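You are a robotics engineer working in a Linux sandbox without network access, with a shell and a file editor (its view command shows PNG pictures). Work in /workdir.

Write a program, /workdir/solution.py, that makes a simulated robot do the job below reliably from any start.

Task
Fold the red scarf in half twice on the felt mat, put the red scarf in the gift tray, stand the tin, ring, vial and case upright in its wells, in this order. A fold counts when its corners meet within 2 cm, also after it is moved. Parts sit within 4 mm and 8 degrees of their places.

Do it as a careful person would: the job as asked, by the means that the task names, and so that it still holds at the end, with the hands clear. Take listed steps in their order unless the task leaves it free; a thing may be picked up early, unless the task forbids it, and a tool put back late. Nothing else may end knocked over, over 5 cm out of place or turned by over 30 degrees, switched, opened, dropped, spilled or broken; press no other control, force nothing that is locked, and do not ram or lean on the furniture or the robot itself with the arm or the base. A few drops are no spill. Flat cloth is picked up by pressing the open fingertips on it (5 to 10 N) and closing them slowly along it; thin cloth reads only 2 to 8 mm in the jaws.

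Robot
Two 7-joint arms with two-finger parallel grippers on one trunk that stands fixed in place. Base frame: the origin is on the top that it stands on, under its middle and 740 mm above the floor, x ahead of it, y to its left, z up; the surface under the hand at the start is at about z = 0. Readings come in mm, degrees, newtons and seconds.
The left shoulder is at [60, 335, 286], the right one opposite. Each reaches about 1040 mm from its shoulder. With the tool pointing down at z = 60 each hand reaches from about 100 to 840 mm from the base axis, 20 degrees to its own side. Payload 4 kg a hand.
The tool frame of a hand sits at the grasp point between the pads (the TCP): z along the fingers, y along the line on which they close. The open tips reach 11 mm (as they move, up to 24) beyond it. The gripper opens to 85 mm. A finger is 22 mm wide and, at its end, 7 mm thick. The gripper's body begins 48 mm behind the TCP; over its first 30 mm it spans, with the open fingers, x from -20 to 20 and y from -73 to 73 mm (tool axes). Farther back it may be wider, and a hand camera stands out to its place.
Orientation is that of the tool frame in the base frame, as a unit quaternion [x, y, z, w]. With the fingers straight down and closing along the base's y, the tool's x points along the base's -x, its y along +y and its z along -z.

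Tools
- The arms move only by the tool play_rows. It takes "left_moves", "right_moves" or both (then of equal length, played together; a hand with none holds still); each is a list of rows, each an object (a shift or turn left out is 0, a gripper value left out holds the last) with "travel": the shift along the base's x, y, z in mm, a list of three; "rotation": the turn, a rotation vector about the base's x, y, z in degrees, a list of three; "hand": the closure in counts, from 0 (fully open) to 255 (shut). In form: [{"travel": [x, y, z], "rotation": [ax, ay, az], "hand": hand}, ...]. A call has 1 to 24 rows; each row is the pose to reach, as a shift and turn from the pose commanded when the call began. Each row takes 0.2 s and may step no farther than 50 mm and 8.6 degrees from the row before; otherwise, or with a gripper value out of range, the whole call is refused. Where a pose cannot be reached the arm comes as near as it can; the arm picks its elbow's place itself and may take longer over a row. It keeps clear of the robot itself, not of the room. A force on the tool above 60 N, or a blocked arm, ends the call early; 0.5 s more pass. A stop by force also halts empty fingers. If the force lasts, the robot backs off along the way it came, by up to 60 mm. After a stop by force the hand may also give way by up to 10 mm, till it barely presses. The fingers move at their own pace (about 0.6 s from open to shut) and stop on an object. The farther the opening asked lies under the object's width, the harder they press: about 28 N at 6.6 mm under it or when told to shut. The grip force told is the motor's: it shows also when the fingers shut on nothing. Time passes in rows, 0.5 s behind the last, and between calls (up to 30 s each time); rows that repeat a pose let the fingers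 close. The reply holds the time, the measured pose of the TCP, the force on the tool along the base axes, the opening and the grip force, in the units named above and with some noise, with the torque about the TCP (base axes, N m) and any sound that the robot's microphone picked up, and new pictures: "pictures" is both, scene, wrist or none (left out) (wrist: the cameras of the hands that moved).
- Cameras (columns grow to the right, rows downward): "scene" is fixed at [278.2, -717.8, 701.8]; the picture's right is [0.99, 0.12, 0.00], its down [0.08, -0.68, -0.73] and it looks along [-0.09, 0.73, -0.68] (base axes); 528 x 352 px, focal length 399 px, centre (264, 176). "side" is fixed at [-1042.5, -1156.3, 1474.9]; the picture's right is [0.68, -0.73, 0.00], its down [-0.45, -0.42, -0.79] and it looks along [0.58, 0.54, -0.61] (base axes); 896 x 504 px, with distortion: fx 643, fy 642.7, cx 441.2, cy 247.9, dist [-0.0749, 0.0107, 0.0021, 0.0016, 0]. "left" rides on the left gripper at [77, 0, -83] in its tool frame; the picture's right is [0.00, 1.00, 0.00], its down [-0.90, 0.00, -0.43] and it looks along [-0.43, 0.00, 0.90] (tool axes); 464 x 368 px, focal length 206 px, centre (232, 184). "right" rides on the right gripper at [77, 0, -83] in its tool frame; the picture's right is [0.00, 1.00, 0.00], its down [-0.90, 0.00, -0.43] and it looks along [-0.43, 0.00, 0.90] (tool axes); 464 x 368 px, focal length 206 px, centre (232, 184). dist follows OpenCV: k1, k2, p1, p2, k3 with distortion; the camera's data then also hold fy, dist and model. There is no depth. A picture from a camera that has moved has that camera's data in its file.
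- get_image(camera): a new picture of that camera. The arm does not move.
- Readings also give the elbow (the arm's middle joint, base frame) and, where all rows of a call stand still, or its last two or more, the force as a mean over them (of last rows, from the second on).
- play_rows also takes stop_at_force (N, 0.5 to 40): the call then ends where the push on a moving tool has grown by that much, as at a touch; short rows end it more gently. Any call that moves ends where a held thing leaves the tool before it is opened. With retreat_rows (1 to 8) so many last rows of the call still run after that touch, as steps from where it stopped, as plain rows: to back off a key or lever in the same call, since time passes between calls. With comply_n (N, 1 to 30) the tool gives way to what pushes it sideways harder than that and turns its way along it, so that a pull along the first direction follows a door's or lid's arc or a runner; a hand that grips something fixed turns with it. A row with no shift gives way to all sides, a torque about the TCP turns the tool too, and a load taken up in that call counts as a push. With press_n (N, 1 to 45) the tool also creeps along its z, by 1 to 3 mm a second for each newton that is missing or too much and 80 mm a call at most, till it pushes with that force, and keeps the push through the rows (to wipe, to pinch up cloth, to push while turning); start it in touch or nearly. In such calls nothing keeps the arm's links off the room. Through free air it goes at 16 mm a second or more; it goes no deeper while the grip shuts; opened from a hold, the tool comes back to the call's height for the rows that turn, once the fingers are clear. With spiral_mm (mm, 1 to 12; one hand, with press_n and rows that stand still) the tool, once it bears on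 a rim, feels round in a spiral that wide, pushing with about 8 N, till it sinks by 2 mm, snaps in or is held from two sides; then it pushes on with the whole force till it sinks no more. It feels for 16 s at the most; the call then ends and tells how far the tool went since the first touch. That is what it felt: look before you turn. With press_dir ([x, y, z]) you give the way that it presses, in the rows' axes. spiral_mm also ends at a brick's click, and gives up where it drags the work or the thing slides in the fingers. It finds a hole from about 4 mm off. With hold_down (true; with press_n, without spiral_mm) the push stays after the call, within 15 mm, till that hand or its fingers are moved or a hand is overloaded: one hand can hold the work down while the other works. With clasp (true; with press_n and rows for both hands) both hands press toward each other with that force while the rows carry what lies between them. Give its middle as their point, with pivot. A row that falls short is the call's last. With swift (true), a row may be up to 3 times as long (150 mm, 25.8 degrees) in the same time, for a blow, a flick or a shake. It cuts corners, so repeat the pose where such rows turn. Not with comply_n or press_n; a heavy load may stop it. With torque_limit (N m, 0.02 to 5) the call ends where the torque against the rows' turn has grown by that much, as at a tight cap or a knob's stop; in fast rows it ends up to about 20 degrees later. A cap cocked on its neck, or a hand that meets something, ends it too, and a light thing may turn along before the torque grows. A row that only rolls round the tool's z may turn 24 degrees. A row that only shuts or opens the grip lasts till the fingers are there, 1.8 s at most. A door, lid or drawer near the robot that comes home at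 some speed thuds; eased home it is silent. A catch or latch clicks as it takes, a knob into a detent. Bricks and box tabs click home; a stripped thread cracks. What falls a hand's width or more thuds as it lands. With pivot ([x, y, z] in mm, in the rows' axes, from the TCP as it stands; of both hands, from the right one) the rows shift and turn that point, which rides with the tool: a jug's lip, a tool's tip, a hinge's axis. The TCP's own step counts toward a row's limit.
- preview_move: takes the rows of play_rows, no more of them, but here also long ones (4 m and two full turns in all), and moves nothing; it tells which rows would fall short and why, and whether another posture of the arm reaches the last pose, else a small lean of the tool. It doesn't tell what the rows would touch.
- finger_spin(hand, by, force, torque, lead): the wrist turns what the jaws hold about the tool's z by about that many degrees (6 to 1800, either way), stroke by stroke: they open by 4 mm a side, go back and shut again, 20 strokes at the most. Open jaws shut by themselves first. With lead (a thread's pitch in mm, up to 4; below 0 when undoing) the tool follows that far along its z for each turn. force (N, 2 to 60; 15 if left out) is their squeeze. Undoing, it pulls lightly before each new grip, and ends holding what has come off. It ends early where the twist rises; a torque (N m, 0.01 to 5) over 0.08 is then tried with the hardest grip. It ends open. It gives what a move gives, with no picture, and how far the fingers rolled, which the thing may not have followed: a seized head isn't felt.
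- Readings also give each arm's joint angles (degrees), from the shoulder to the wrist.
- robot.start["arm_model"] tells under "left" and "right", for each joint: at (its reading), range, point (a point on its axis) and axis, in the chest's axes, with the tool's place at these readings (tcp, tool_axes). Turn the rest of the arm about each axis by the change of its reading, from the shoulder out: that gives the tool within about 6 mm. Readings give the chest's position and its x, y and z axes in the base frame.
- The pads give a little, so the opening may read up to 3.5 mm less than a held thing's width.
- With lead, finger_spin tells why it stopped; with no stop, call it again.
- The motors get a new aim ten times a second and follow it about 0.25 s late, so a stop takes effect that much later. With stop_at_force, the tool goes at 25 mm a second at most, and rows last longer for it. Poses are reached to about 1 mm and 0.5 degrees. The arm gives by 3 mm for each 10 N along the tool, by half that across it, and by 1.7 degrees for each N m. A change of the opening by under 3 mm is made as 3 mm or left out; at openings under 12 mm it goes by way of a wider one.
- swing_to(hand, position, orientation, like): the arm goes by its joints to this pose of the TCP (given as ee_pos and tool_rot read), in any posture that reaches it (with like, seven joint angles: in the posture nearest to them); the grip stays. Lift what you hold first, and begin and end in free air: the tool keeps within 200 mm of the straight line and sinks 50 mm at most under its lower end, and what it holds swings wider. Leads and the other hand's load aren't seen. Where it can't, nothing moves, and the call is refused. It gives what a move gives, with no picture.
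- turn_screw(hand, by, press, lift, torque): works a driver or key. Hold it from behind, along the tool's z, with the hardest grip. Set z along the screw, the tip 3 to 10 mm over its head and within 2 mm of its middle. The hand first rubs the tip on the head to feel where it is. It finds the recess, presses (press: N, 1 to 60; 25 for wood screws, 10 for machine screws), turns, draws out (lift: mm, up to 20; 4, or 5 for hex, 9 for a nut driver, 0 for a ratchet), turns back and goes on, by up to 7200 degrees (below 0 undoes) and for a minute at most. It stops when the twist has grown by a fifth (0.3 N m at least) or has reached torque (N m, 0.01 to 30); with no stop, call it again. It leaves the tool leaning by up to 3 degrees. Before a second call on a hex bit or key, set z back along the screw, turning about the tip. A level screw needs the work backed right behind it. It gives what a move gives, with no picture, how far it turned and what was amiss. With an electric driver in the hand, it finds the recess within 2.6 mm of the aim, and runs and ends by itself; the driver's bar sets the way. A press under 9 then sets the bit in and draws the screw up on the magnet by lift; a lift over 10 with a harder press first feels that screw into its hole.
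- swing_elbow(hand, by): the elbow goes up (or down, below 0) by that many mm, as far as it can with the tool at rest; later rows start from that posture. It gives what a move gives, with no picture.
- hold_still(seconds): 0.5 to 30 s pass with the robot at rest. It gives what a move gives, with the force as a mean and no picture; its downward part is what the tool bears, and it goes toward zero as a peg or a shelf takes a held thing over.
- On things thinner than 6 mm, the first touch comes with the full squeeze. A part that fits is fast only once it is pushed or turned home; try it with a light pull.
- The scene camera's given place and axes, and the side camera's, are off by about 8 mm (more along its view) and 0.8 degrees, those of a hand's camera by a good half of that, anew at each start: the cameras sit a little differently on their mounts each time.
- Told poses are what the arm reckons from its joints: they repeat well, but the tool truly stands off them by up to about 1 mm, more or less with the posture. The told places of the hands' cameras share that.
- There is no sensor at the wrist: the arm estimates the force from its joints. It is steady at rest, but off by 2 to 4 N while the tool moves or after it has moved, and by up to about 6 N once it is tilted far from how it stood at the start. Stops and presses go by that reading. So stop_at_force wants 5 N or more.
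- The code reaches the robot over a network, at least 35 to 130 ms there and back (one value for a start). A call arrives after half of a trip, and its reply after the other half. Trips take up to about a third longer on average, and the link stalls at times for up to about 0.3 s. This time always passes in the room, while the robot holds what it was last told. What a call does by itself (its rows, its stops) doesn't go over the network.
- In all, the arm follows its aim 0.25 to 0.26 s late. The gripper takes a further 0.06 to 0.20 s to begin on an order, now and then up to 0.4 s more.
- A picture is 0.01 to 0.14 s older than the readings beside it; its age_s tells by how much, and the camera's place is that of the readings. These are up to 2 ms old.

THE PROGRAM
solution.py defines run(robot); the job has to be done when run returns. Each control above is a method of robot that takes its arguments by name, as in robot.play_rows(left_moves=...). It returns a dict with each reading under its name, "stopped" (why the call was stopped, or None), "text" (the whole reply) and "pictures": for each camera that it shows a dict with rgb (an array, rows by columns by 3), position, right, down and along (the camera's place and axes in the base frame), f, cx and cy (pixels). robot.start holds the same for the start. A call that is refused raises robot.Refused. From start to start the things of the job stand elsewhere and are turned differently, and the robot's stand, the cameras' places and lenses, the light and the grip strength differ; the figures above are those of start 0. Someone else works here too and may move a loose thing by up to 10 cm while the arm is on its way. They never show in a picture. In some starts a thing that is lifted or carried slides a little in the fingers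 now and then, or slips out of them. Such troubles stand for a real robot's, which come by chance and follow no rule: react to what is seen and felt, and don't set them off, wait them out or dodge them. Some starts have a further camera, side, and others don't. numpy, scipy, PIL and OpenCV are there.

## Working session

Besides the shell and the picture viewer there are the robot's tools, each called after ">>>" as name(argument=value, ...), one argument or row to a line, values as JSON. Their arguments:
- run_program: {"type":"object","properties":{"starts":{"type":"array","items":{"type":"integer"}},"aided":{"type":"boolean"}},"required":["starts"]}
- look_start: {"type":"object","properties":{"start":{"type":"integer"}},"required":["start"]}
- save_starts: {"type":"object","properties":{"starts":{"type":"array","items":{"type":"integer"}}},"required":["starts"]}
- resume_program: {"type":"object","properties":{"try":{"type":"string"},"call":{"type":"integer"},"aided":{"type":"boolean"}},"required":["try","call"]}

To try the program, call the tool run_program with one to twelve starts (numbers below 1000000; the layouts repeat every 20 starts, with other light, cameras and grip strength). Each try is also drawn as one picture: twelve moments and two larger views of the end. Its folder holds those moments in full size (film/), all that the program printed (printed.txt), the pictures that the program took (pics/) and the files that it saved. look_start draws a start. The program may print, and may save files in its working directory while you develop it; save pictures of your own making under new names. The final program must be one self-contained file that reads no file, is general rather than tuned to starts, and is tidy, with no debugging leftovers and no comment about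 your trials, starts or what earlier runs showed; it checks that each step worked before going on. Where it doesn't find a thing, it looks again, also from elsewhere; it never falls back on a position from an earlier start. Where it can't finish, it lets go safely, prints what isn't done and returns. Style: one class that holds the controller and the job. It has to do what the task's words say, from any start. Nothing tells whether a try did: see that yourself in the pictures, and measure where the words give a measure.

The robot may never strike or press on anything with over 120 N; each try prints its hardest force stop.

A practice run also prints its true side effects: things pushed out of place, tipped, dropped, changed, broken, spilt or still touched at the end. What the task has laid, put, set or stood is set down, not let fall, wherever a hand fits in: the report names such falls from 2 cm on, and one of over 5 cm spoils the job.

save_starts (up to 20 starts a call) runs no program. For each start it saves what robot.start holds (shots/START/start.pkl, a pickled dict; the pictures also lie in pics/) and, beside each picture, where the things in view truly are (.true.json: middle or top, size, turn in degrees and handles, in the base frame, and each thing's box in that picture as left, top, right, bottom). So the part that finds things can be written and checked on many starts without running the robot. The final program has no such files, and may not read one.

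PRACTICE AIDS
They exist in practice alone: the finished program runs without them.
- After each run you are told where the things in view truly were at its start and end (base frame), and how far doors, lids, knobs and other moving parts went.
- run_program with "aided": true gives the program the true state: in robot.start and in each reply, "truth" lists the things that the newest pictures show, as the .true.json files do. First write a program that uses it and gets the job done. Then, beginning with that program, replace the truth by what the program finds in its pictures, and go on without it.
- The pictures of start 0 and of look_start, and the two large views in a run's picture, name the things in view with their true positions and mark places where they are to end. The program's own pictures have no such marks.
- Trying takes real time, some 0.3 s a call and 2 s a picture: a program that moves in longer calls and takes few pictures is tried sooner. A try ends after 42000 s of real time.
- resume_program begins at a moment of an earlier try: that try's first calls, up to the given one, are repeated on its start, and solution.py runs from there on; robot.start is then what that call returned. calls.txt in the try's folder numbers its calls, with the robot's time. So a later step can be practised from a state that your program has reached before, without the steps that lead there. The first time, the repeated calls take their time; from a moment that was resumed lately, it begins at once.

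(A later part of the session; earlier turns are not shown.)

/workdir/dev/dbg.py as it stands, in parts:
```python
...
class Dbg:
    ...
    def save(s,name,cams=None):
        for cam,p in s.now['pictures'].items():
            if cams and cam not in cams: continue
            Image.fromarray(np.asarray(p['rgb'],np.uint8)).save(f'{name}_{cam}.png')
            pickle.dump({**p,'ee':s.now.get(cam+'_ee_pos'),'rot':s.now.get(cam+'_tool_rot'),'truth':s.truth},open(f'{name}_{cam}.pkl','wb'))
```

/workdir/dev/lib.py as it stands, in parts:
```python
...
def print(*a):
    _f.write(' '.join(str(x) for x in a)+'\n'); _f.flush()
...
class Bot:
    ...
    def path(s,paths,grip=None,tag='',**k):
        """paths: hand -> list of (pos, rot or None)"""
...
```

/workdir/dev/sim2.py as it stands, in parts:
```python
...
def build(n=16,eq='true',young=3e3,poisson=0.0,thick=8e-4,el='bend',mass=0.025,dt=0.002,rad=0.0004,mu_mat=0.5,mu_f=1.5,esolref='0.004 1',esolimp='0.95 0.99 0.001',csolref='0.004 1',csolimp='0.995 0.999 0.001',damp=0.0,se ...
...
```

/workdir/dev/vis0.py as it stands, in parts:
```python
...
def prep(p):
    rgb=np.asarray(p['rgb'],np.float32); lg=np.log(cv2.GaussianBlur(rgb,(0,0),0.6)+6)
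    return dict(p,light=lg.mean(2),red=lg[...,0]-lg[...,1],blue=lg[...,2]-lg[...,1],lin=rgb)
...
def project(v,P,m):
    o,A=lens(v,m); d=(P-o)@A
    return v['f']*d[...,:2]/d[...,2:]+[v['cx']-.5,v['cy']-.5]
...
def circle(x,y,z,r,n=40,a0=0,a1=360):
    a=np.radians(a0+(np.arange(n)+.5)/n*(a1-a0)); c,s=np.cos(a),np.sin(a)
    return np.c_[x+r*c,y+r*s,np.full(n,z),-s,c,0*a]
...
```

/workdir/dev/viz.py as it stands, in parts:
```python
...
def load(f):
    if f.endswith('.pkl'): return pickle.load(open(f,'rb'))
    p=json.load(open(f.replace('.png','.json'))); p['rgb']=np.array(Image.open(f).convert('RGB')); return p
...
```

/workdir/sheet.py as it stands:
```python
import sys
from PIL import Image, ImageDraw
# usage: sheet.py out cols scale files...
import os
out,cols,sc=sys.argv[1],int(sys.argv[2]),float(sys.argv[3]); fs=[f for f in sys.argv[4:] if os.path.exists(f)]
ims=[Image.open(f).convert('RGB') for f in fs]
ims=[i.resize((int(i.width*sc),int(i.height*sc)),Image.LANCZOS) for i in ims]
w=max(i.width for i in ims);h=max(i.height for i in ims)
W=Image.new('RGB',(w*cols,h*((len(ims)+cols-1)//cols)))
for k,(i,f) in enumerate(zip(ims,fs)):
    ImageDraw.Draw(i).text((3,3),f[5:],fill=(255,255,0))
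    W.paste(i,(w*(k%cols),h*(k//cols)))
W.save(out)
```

View /tmp/a.png

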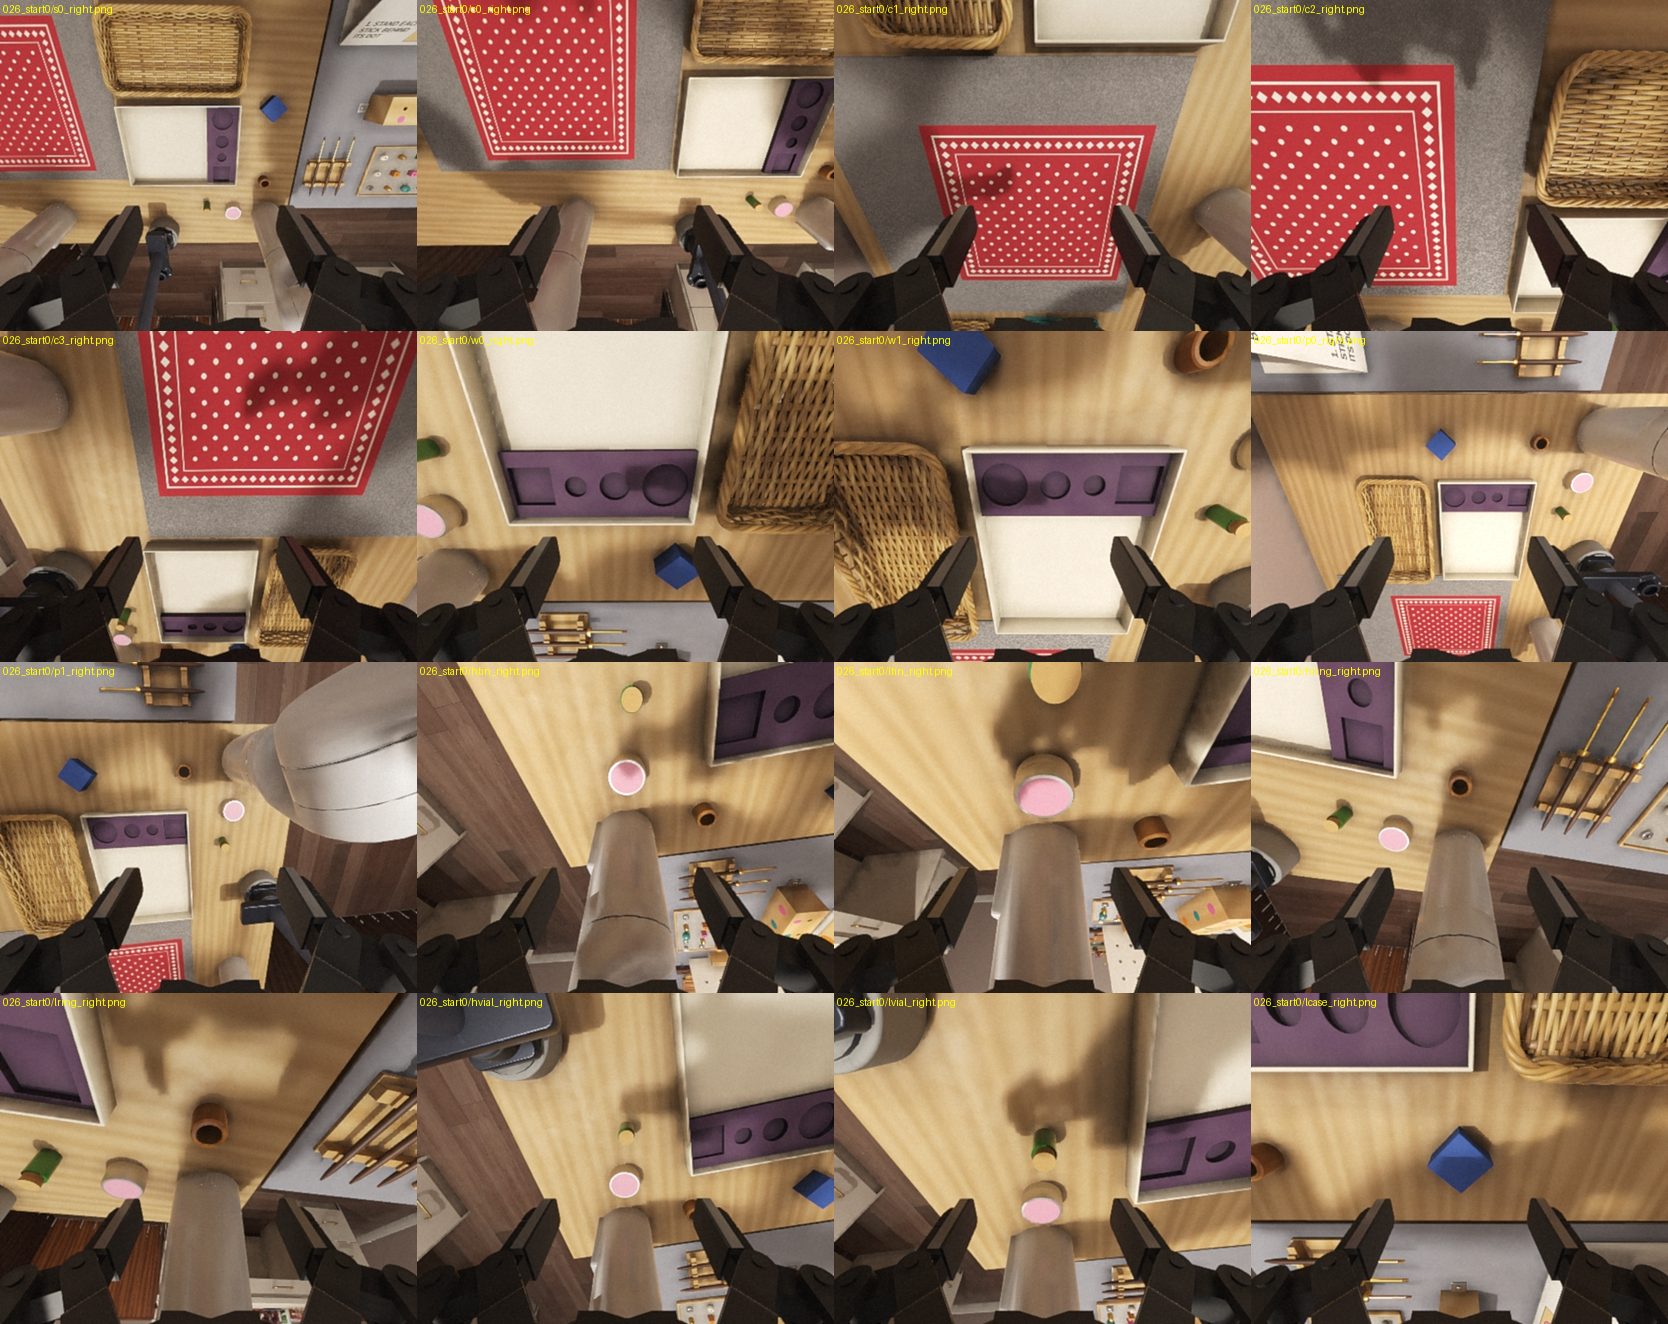

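View /tmp/b.png

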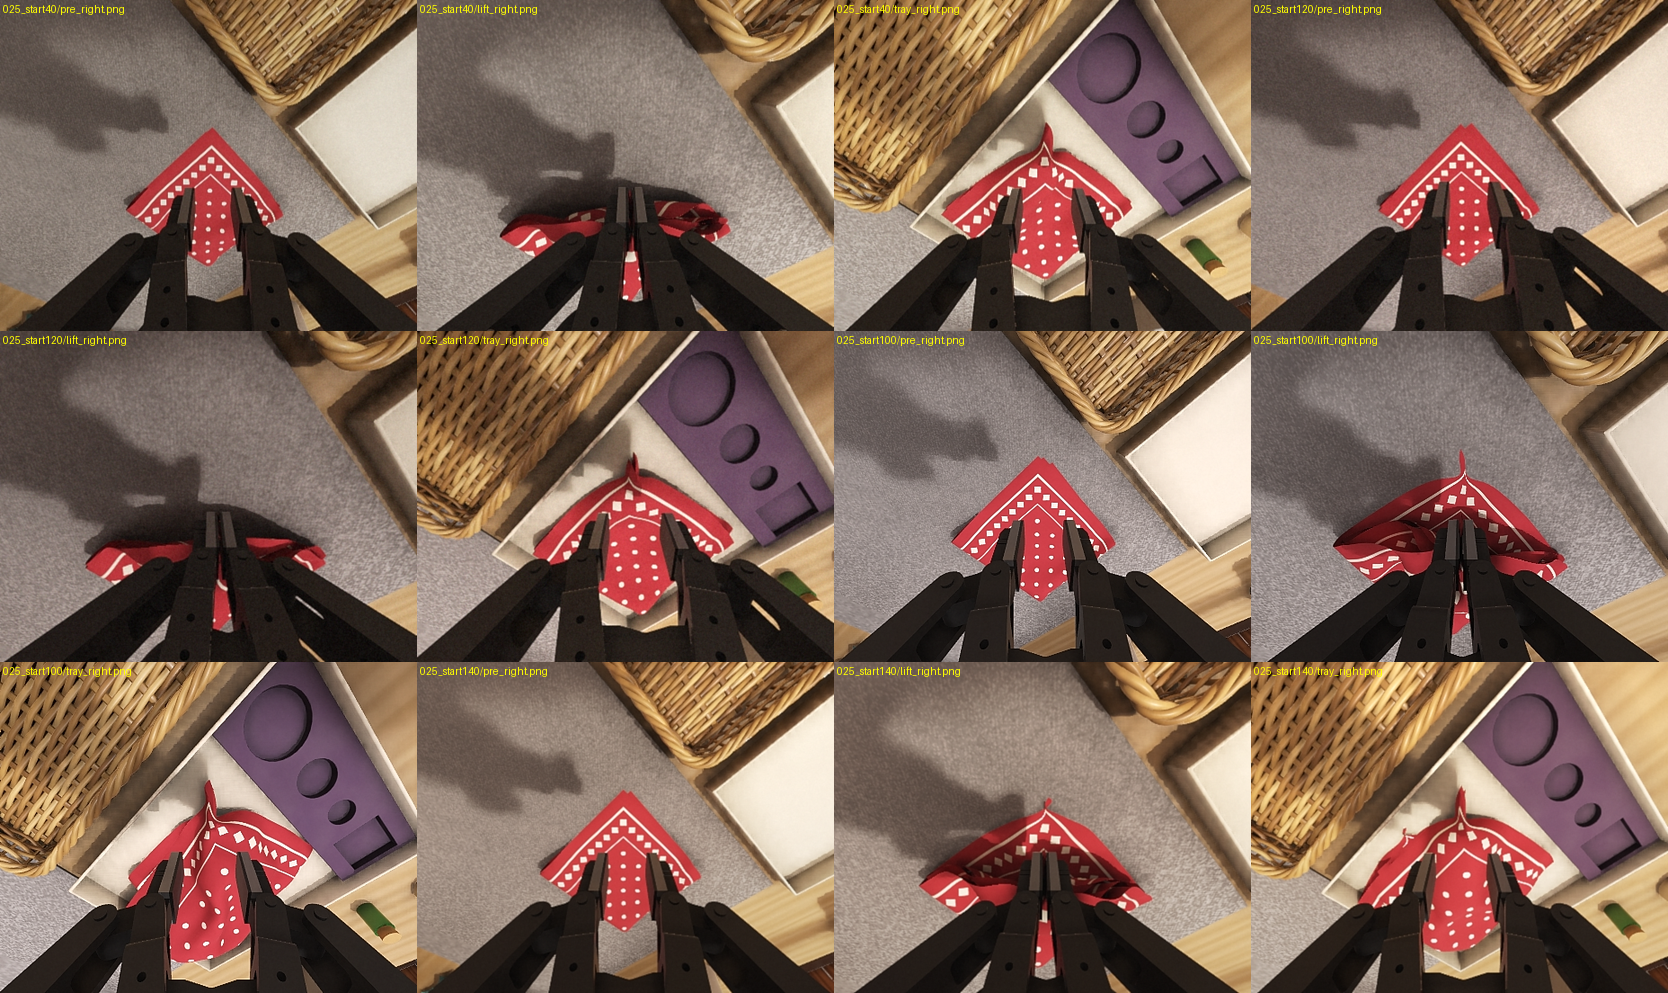

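```bash
cd /workdir
cat > /tmp/m.py <<'E'
import sys,glob,pickle; sys.path.insert(0,'/workdir/dev')
from vis0 import *
M=pickle.load(open('/workdir/dev/mounts.pkl','rb')); print(type(M),list(M)[:12], M[list(M)[0]])
p=pickle.load(open('/workdir/runs/026_start0/lring_right.pkl','rb')); print(p.keys()); print(p['truth']['wooden scarf ring']); print(p['truth']['brooch case']); print(p['truth']['red scarf']); print(p['truth']['gift tray'])
np.set_printoptions(precision=2,suppress=True,linewidth=200)
for s in M:
    v=prep(pickle.load(open(f'/workdir/runs/026_start{s}/p0_right.pkl','rb'))); m=np.array(M[s])[:6]
    out=[]
    for name,r,z in (('wooden scarf ring',3,26),('wooden scarf ring',13.3,26),('wooden scarf ring',24,26),('hair pin tin',10,25),('hair pin tin',22.5,25),('brooch case',8,29)):
        if name not in v['truth']: continue
        c=v['truth'][name]['centre']; uv=project(v,circle(c[0],c[1],z,r)[:,:3],m)
        out.append(np.array([np.median(map_coordinates(v[k],uv[:,::-1].T,order=1)) for k in ('light','red','blue')]))
    print(s,*out)
E
python3 /tmp/m.py; cat runs/026_start0/printed.txt | head; head -20 runs/026_start0/log.txt | cut -c1-400
```

```text
<class 'dict'> [0, 2, 3, 5, 6, 8, 9, 12, 16, 18] [-0.31459865 -1.78411901  1.47563756  0.59718207 -0.15521727  0.13563125]
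dict_keys(['position', 'right', 'down', 'along', 'f', 'cx', 'cy', 'age_s', 'rgb', 'ee', 'rot', 'truth'])
{'name': 'wooden scarf ring', 'centre': [187.0, -309.0, 13.0], 'size': [32.0, 32.0, 26.0], 'yaw': 4.0, 'tilt': 0, 'foot_top_z': [0.0, 26.0]}
{'name': 'brooch case', 'centre': [392.0, -306.0, 15.0], 'size': [44.0, 44.0, 29.0], 'yaw': -133.0, 'tilt': 0, 'foot_top_z': [0.0, 29.0]}
{'name': 'red scarf', 'centre': [400.0, 353.0, 3.0], 'corners': [[220.0, 533.0, 3.0], [220.0, 173.0, 3.0], [580.0, 173.0, 3.0], [580.0, 533.0, 3.0]], 'top_z': 3.0, 'own_corners': [[220.0, 533.0, 3.0], [220.0, 173.0, 3.0], [580.0, 173.0, 3.0], [580.0, 533.0, 3.0]], 'lies_open': 1.0}
{'name': 'gift tray', 'centre': [292.0, -77.0, 15.0], 'size': [300.0, 218.0, 30.0], 'yaw': -90.0, 'tilt': 0, 'foot_top_z': [0.0, 30.0]}
0 [ 3.45  0.32 -0.35] [ 4.73  0.33 -0.39] [ 4.75  0.26 -0.38] [5.46 0.18 0.05] [ 5.47  0.06 -0.06] [ 4.66 -0.26  0.49]
2 [ 3.39  0.47 -0.46] [ 5.11  0.2  -0.28] [ 5.02  0.17 -0.3 ] [5.04 0.38 0.07] [ 4.9   0.23 -0.1 ] [ 4.74 -0.25  0.44]
3 [ 4.24  0.29 -0.31] [ 5.13  0.24 -0.38] [ 5.15  0.17 -0.34] [5.45 0.17 0.02] [ 5.42  0.11 -0.07] [ 5.07 -0.21  0.37]
5 [ 3.4   0.49 -0.66] [ 4.93  0.28 -0.39] [ 5.03  0.18 -0.33] [5.02 0.43 0.11] [ 4.86  0.25 -0.08] [ 4.33 -0.24  0.54]
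6 [ 4.3   0.21 -0.23] [ 5.08  0.23 -0.39] [ 5.1   0.16 -0.3 ] [5.44 0.12 0.04] [ 5.48  0.04 -0.02] [ 4.93 -0.27  0.43]
8 [ 3.48  0.48 -0.55] [ 5.09  0.28 -0.4 ] [ 5.16  0.2  -0.33] [5.19 0.38 0.06] [ 5.44  0.06 -0.05] [ 4.42 -0.21  0.52]
9 [ 4.    0.28 -0.25] [ 5.23  0.19 -0.33] [ 5.24  0.15 -0.33] [5.48 0.13 0.01] [ 5.51  0.03 -0.05] [ 4.62 -0.22  0.46]
12 [ 4.56  0.28 -0.35] [ 5.08  0.3  -0.52] [ 5.19  0.21 -0.37] [ 5.49  0.1  -0.02] [ 5.5   0.04 -0.09] [ 5.03 -0.19  0.34]
16 [ 4.06  0.21 -0.23] [ 5.    0.31 -0.44] [ 4.91  0.23 -0.34] [5.31 0.35 0.1 ] [ 5.49  0.05 -0.01] [ 4.73 -0.26  0.53]
18 [ 3.46  0.29 -0.27] [ 4.71  0.39 -0.48] [ 4.45  0.33 -0.4 ] [5.18 0.38 0.06] [ 5.2   0.17 -0.08] [ 4.81 -0.23  0.46]
[1  swing_to] r10 t=10.9 l[380,520,330] F[2,1,1] w85.2 g0 q[-28,9,3,93,0,78,-58] S[[220,533,3],[220,173,3],[580,173,3],[580,533,3]] top3 op1.0
[2  swing_to] r9 t=20.2 r[380,-150,400] F[2,1,0] w85.2 g0 q[29,7,0,82,0,91,-29] S[[220,533,3],[220,173,3],[580,173,3],[580,533,3]] top3 op1.0
[3  ] r1 t=21.0 r[380,-150,400] F[2,1,0] w85.2 g0 q[29,7,0,82,0,91,-29] S[[220,533,3],[220,173,3],[580,173,3],[580,533,3]] top3 op1.0
[4  swing_to] r3 t=24.1 r[321,194,340] F[1,1,0] w85.2 g0 q[63,41,0,41,0,98,-64] S[[220,533,3],[220,173,3],[580,173,3],[580,533,3]] top3 op1.0
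[5  ] r1 t=24.9 r[321,194,340] F[1,1,0] w85.2 g0 q[63,41,0,41,0,98,-64] S[[220,533,3],[220,173,3],[580,173,3],[580,533,3]] top3 op1.0
[6  swing_to] r5 t=30.0 r[391,189,200] F[1,1,1] w85.2 g0 q[58,47,3,54,-2,79,-146] S[[220,533,3],[220,173,3],[580,173,3],[580,533,3]] top3 op1.0
[7  ] r1 t=30.8 r[392,189,200] F[1,1,1] w85.2 g0 q[58,47,3,54,-2,79,-146] S[[220,533,3],[220,173,3],[580,173,3],[580,533,3]] top3 op1.0
[8  swing_to] r4 t=36.7 r[488,167,140] F[1,1,-1] w85.2 g0 q[49,56,-1,47,1,77,-50] S[[220,533,3],[220,173,3],[580,173,3],[580,533,3]] top3 op1.0
[9  ] r1 t=37.5 r[488,167,140] F[2,1,-1] w85.2 g0 q[49,56,-1,47,1,77,-50] S[[220,533,3],[220,173,3],[580,173,3],[580,533,3]] top3 op1.0
[10  swing_to] r3 t=42.1 r[309,233,220] F[2,-1,1] w85.2 g0 q[66,46,-1,52,1,82,24] S[[220,533,3],[220,173,3],[580,173,3],[580,533,3]] top3 op1.0
[11  ] r1 t=42.9 r[310,233,220] F[2,-1,1] w85.2 g0 q[65,46,-1,52,1,82,23] S[[220,533,3],[220,173,3],[580,173,3],[580,533,3]] top3 op1.0
[12  swing_to] r3 t=47.2 r[322,-184,130] F[2,1,-1] w85.2 g0 q[28,16,-2,128,1,37,60] S[[220,533,3],[220,173,3],[580,173,3],[580,533,3]] top3 op1.0
[13  ] r1 t=48.0 r[322,-184,130] F[2,1,-1] w85.2 g0 q[28,16,-2,128,1,37,60] S[[220,533,3],[220,173,3],[580,173,3],[580,533,3]] top3 op1.0
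[14  swing_to] r7 t=57.9 r[322,-184,129] F[2,0,-1] w85.2 g0 q[31,15,3,128,-1,36,-117] S[[220,533,3],[220,173,3],[580,173,3],[580,533,3]] top3 op1.0
[15  ] r1 t=58.7 r[322,-184,129] F[2,0,-1] w85.2 g0 q[31,15,3,128,-1,36,-117] S[[220,533,3],[220,173,3],[580,173,3],[580,533,3]] top3 op1.0
[16  swing_to] r2 t=61.7 r[352,-294,330] F[0,0,1] w85.2 g0 q[14,-2,8,104,0,78,-97] S[[220,533,3],[220,173,3],[580,173,3],[580,533,3]] top3 op1.0
[17  ] r1 t=62.5 r[352,-294,330] F[1,0,0] w85.2 g0 q[14,-2,8,104,0,78,-97] S[[220,533,3],[220,173,3],[580,173,3],[580,533,3]] top3 op1.0
[18  swing_to] r2 t=64.6 r[172,-264,330] F[2,1,1] w85.2 g0 q[27,-19,-2,118,0,89,-119] S[[220,533,3],[220,173,3],[580,173,3],[580,533,3]] top3 op1.0
[19  ] r1 t=65.4 r[172,-264,330] F[1,1,1] w85.2 g0 q[27,-19,-2,118,0,89,-119] S[[220,533,3],[220,173,3],[580,173,3],[580,533,3]] top3 op1.0
[20  ] r1 t=66.7 r[171,-264,200] F[2,0,-1] w85.2 g0 q[25,-10,-4,138,-1,60,-119] S[[220,533,3],[220,173,3],[580,173,3],[580,533,3]] top3 op1.0
```

```bash
cd /workdir && cat > /tmp/m2.py <<'E'
import sys,glob,pickle; sys.path.insert(0,'/workdir/dev')
from vis0 import *
from PIL import Image
M=pickle.load(open('/workdir/dev/mounts.pkl','rb'))
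rows=[]
for name,tag,z in (('wooden scarf ring','ring',26),('glitter vial','vial',25),('hair pin tin','tin',25)):
  for pic in ('p0','h'+tag,'l'+tag):
    row=[]
    for s in M:
        try: v=pickle.load(open(f'/workdir/runs/026_start{s}/{pic}_right.pkl','rb'))
        except: row.append(np.zeros((120,120,3),np.uint8)); continue
        m=np.array(M[s])[:6]; c=v['truth'][name]['centre']
        X,Y=np.meshgrid(np.arange(-40,40,2/3)+c[0],np.arange(-40,40,2/3)+c[1],indexing='ij')
        uv=project(v,np.stack([X,Y,0*X+z],-1),m).astype(np.float32)
        row.append(cv2.remap(np.asarray(v['rgb'],np.uint8),uv[...,0],uv[...,1],cv2.INTER_CUBIC))
    rows.append(np.hstack(row))
Image.fromarray(np.vstack(rows)).save('/tmp/a.png')
E
python3 /tmp/m2.py
```

```text
(no output)
```

View /tmp/a.png

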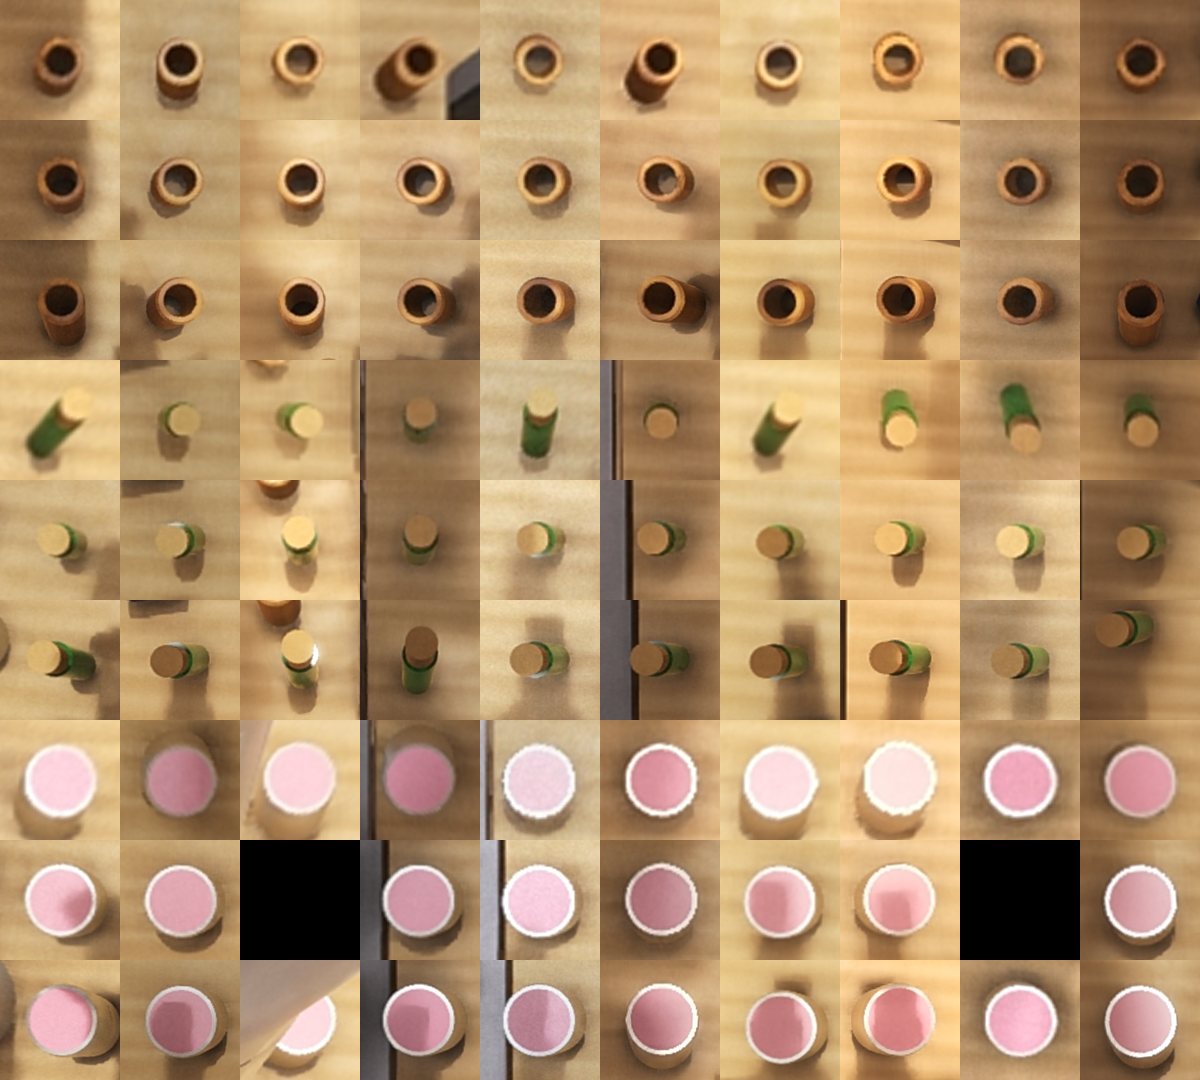

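```bash
cd /workdir && grep -l "77" /tmp/*.py dev/*.py 2>/dev/null | head; ls -t /tmp/*.py | head -20; for f in $(grep -l "27.5" /tmp/*.py | head -2); do echo "## $f"; cat $f; done; python3 sheet.py /tmp/a.png 4 0.9 runs/026_start{2,3,6,9,12,16}/w{0,1}_right.png
```

```text
/tmp/m2.py
/tmp/m.py
/tmp/v.py
```

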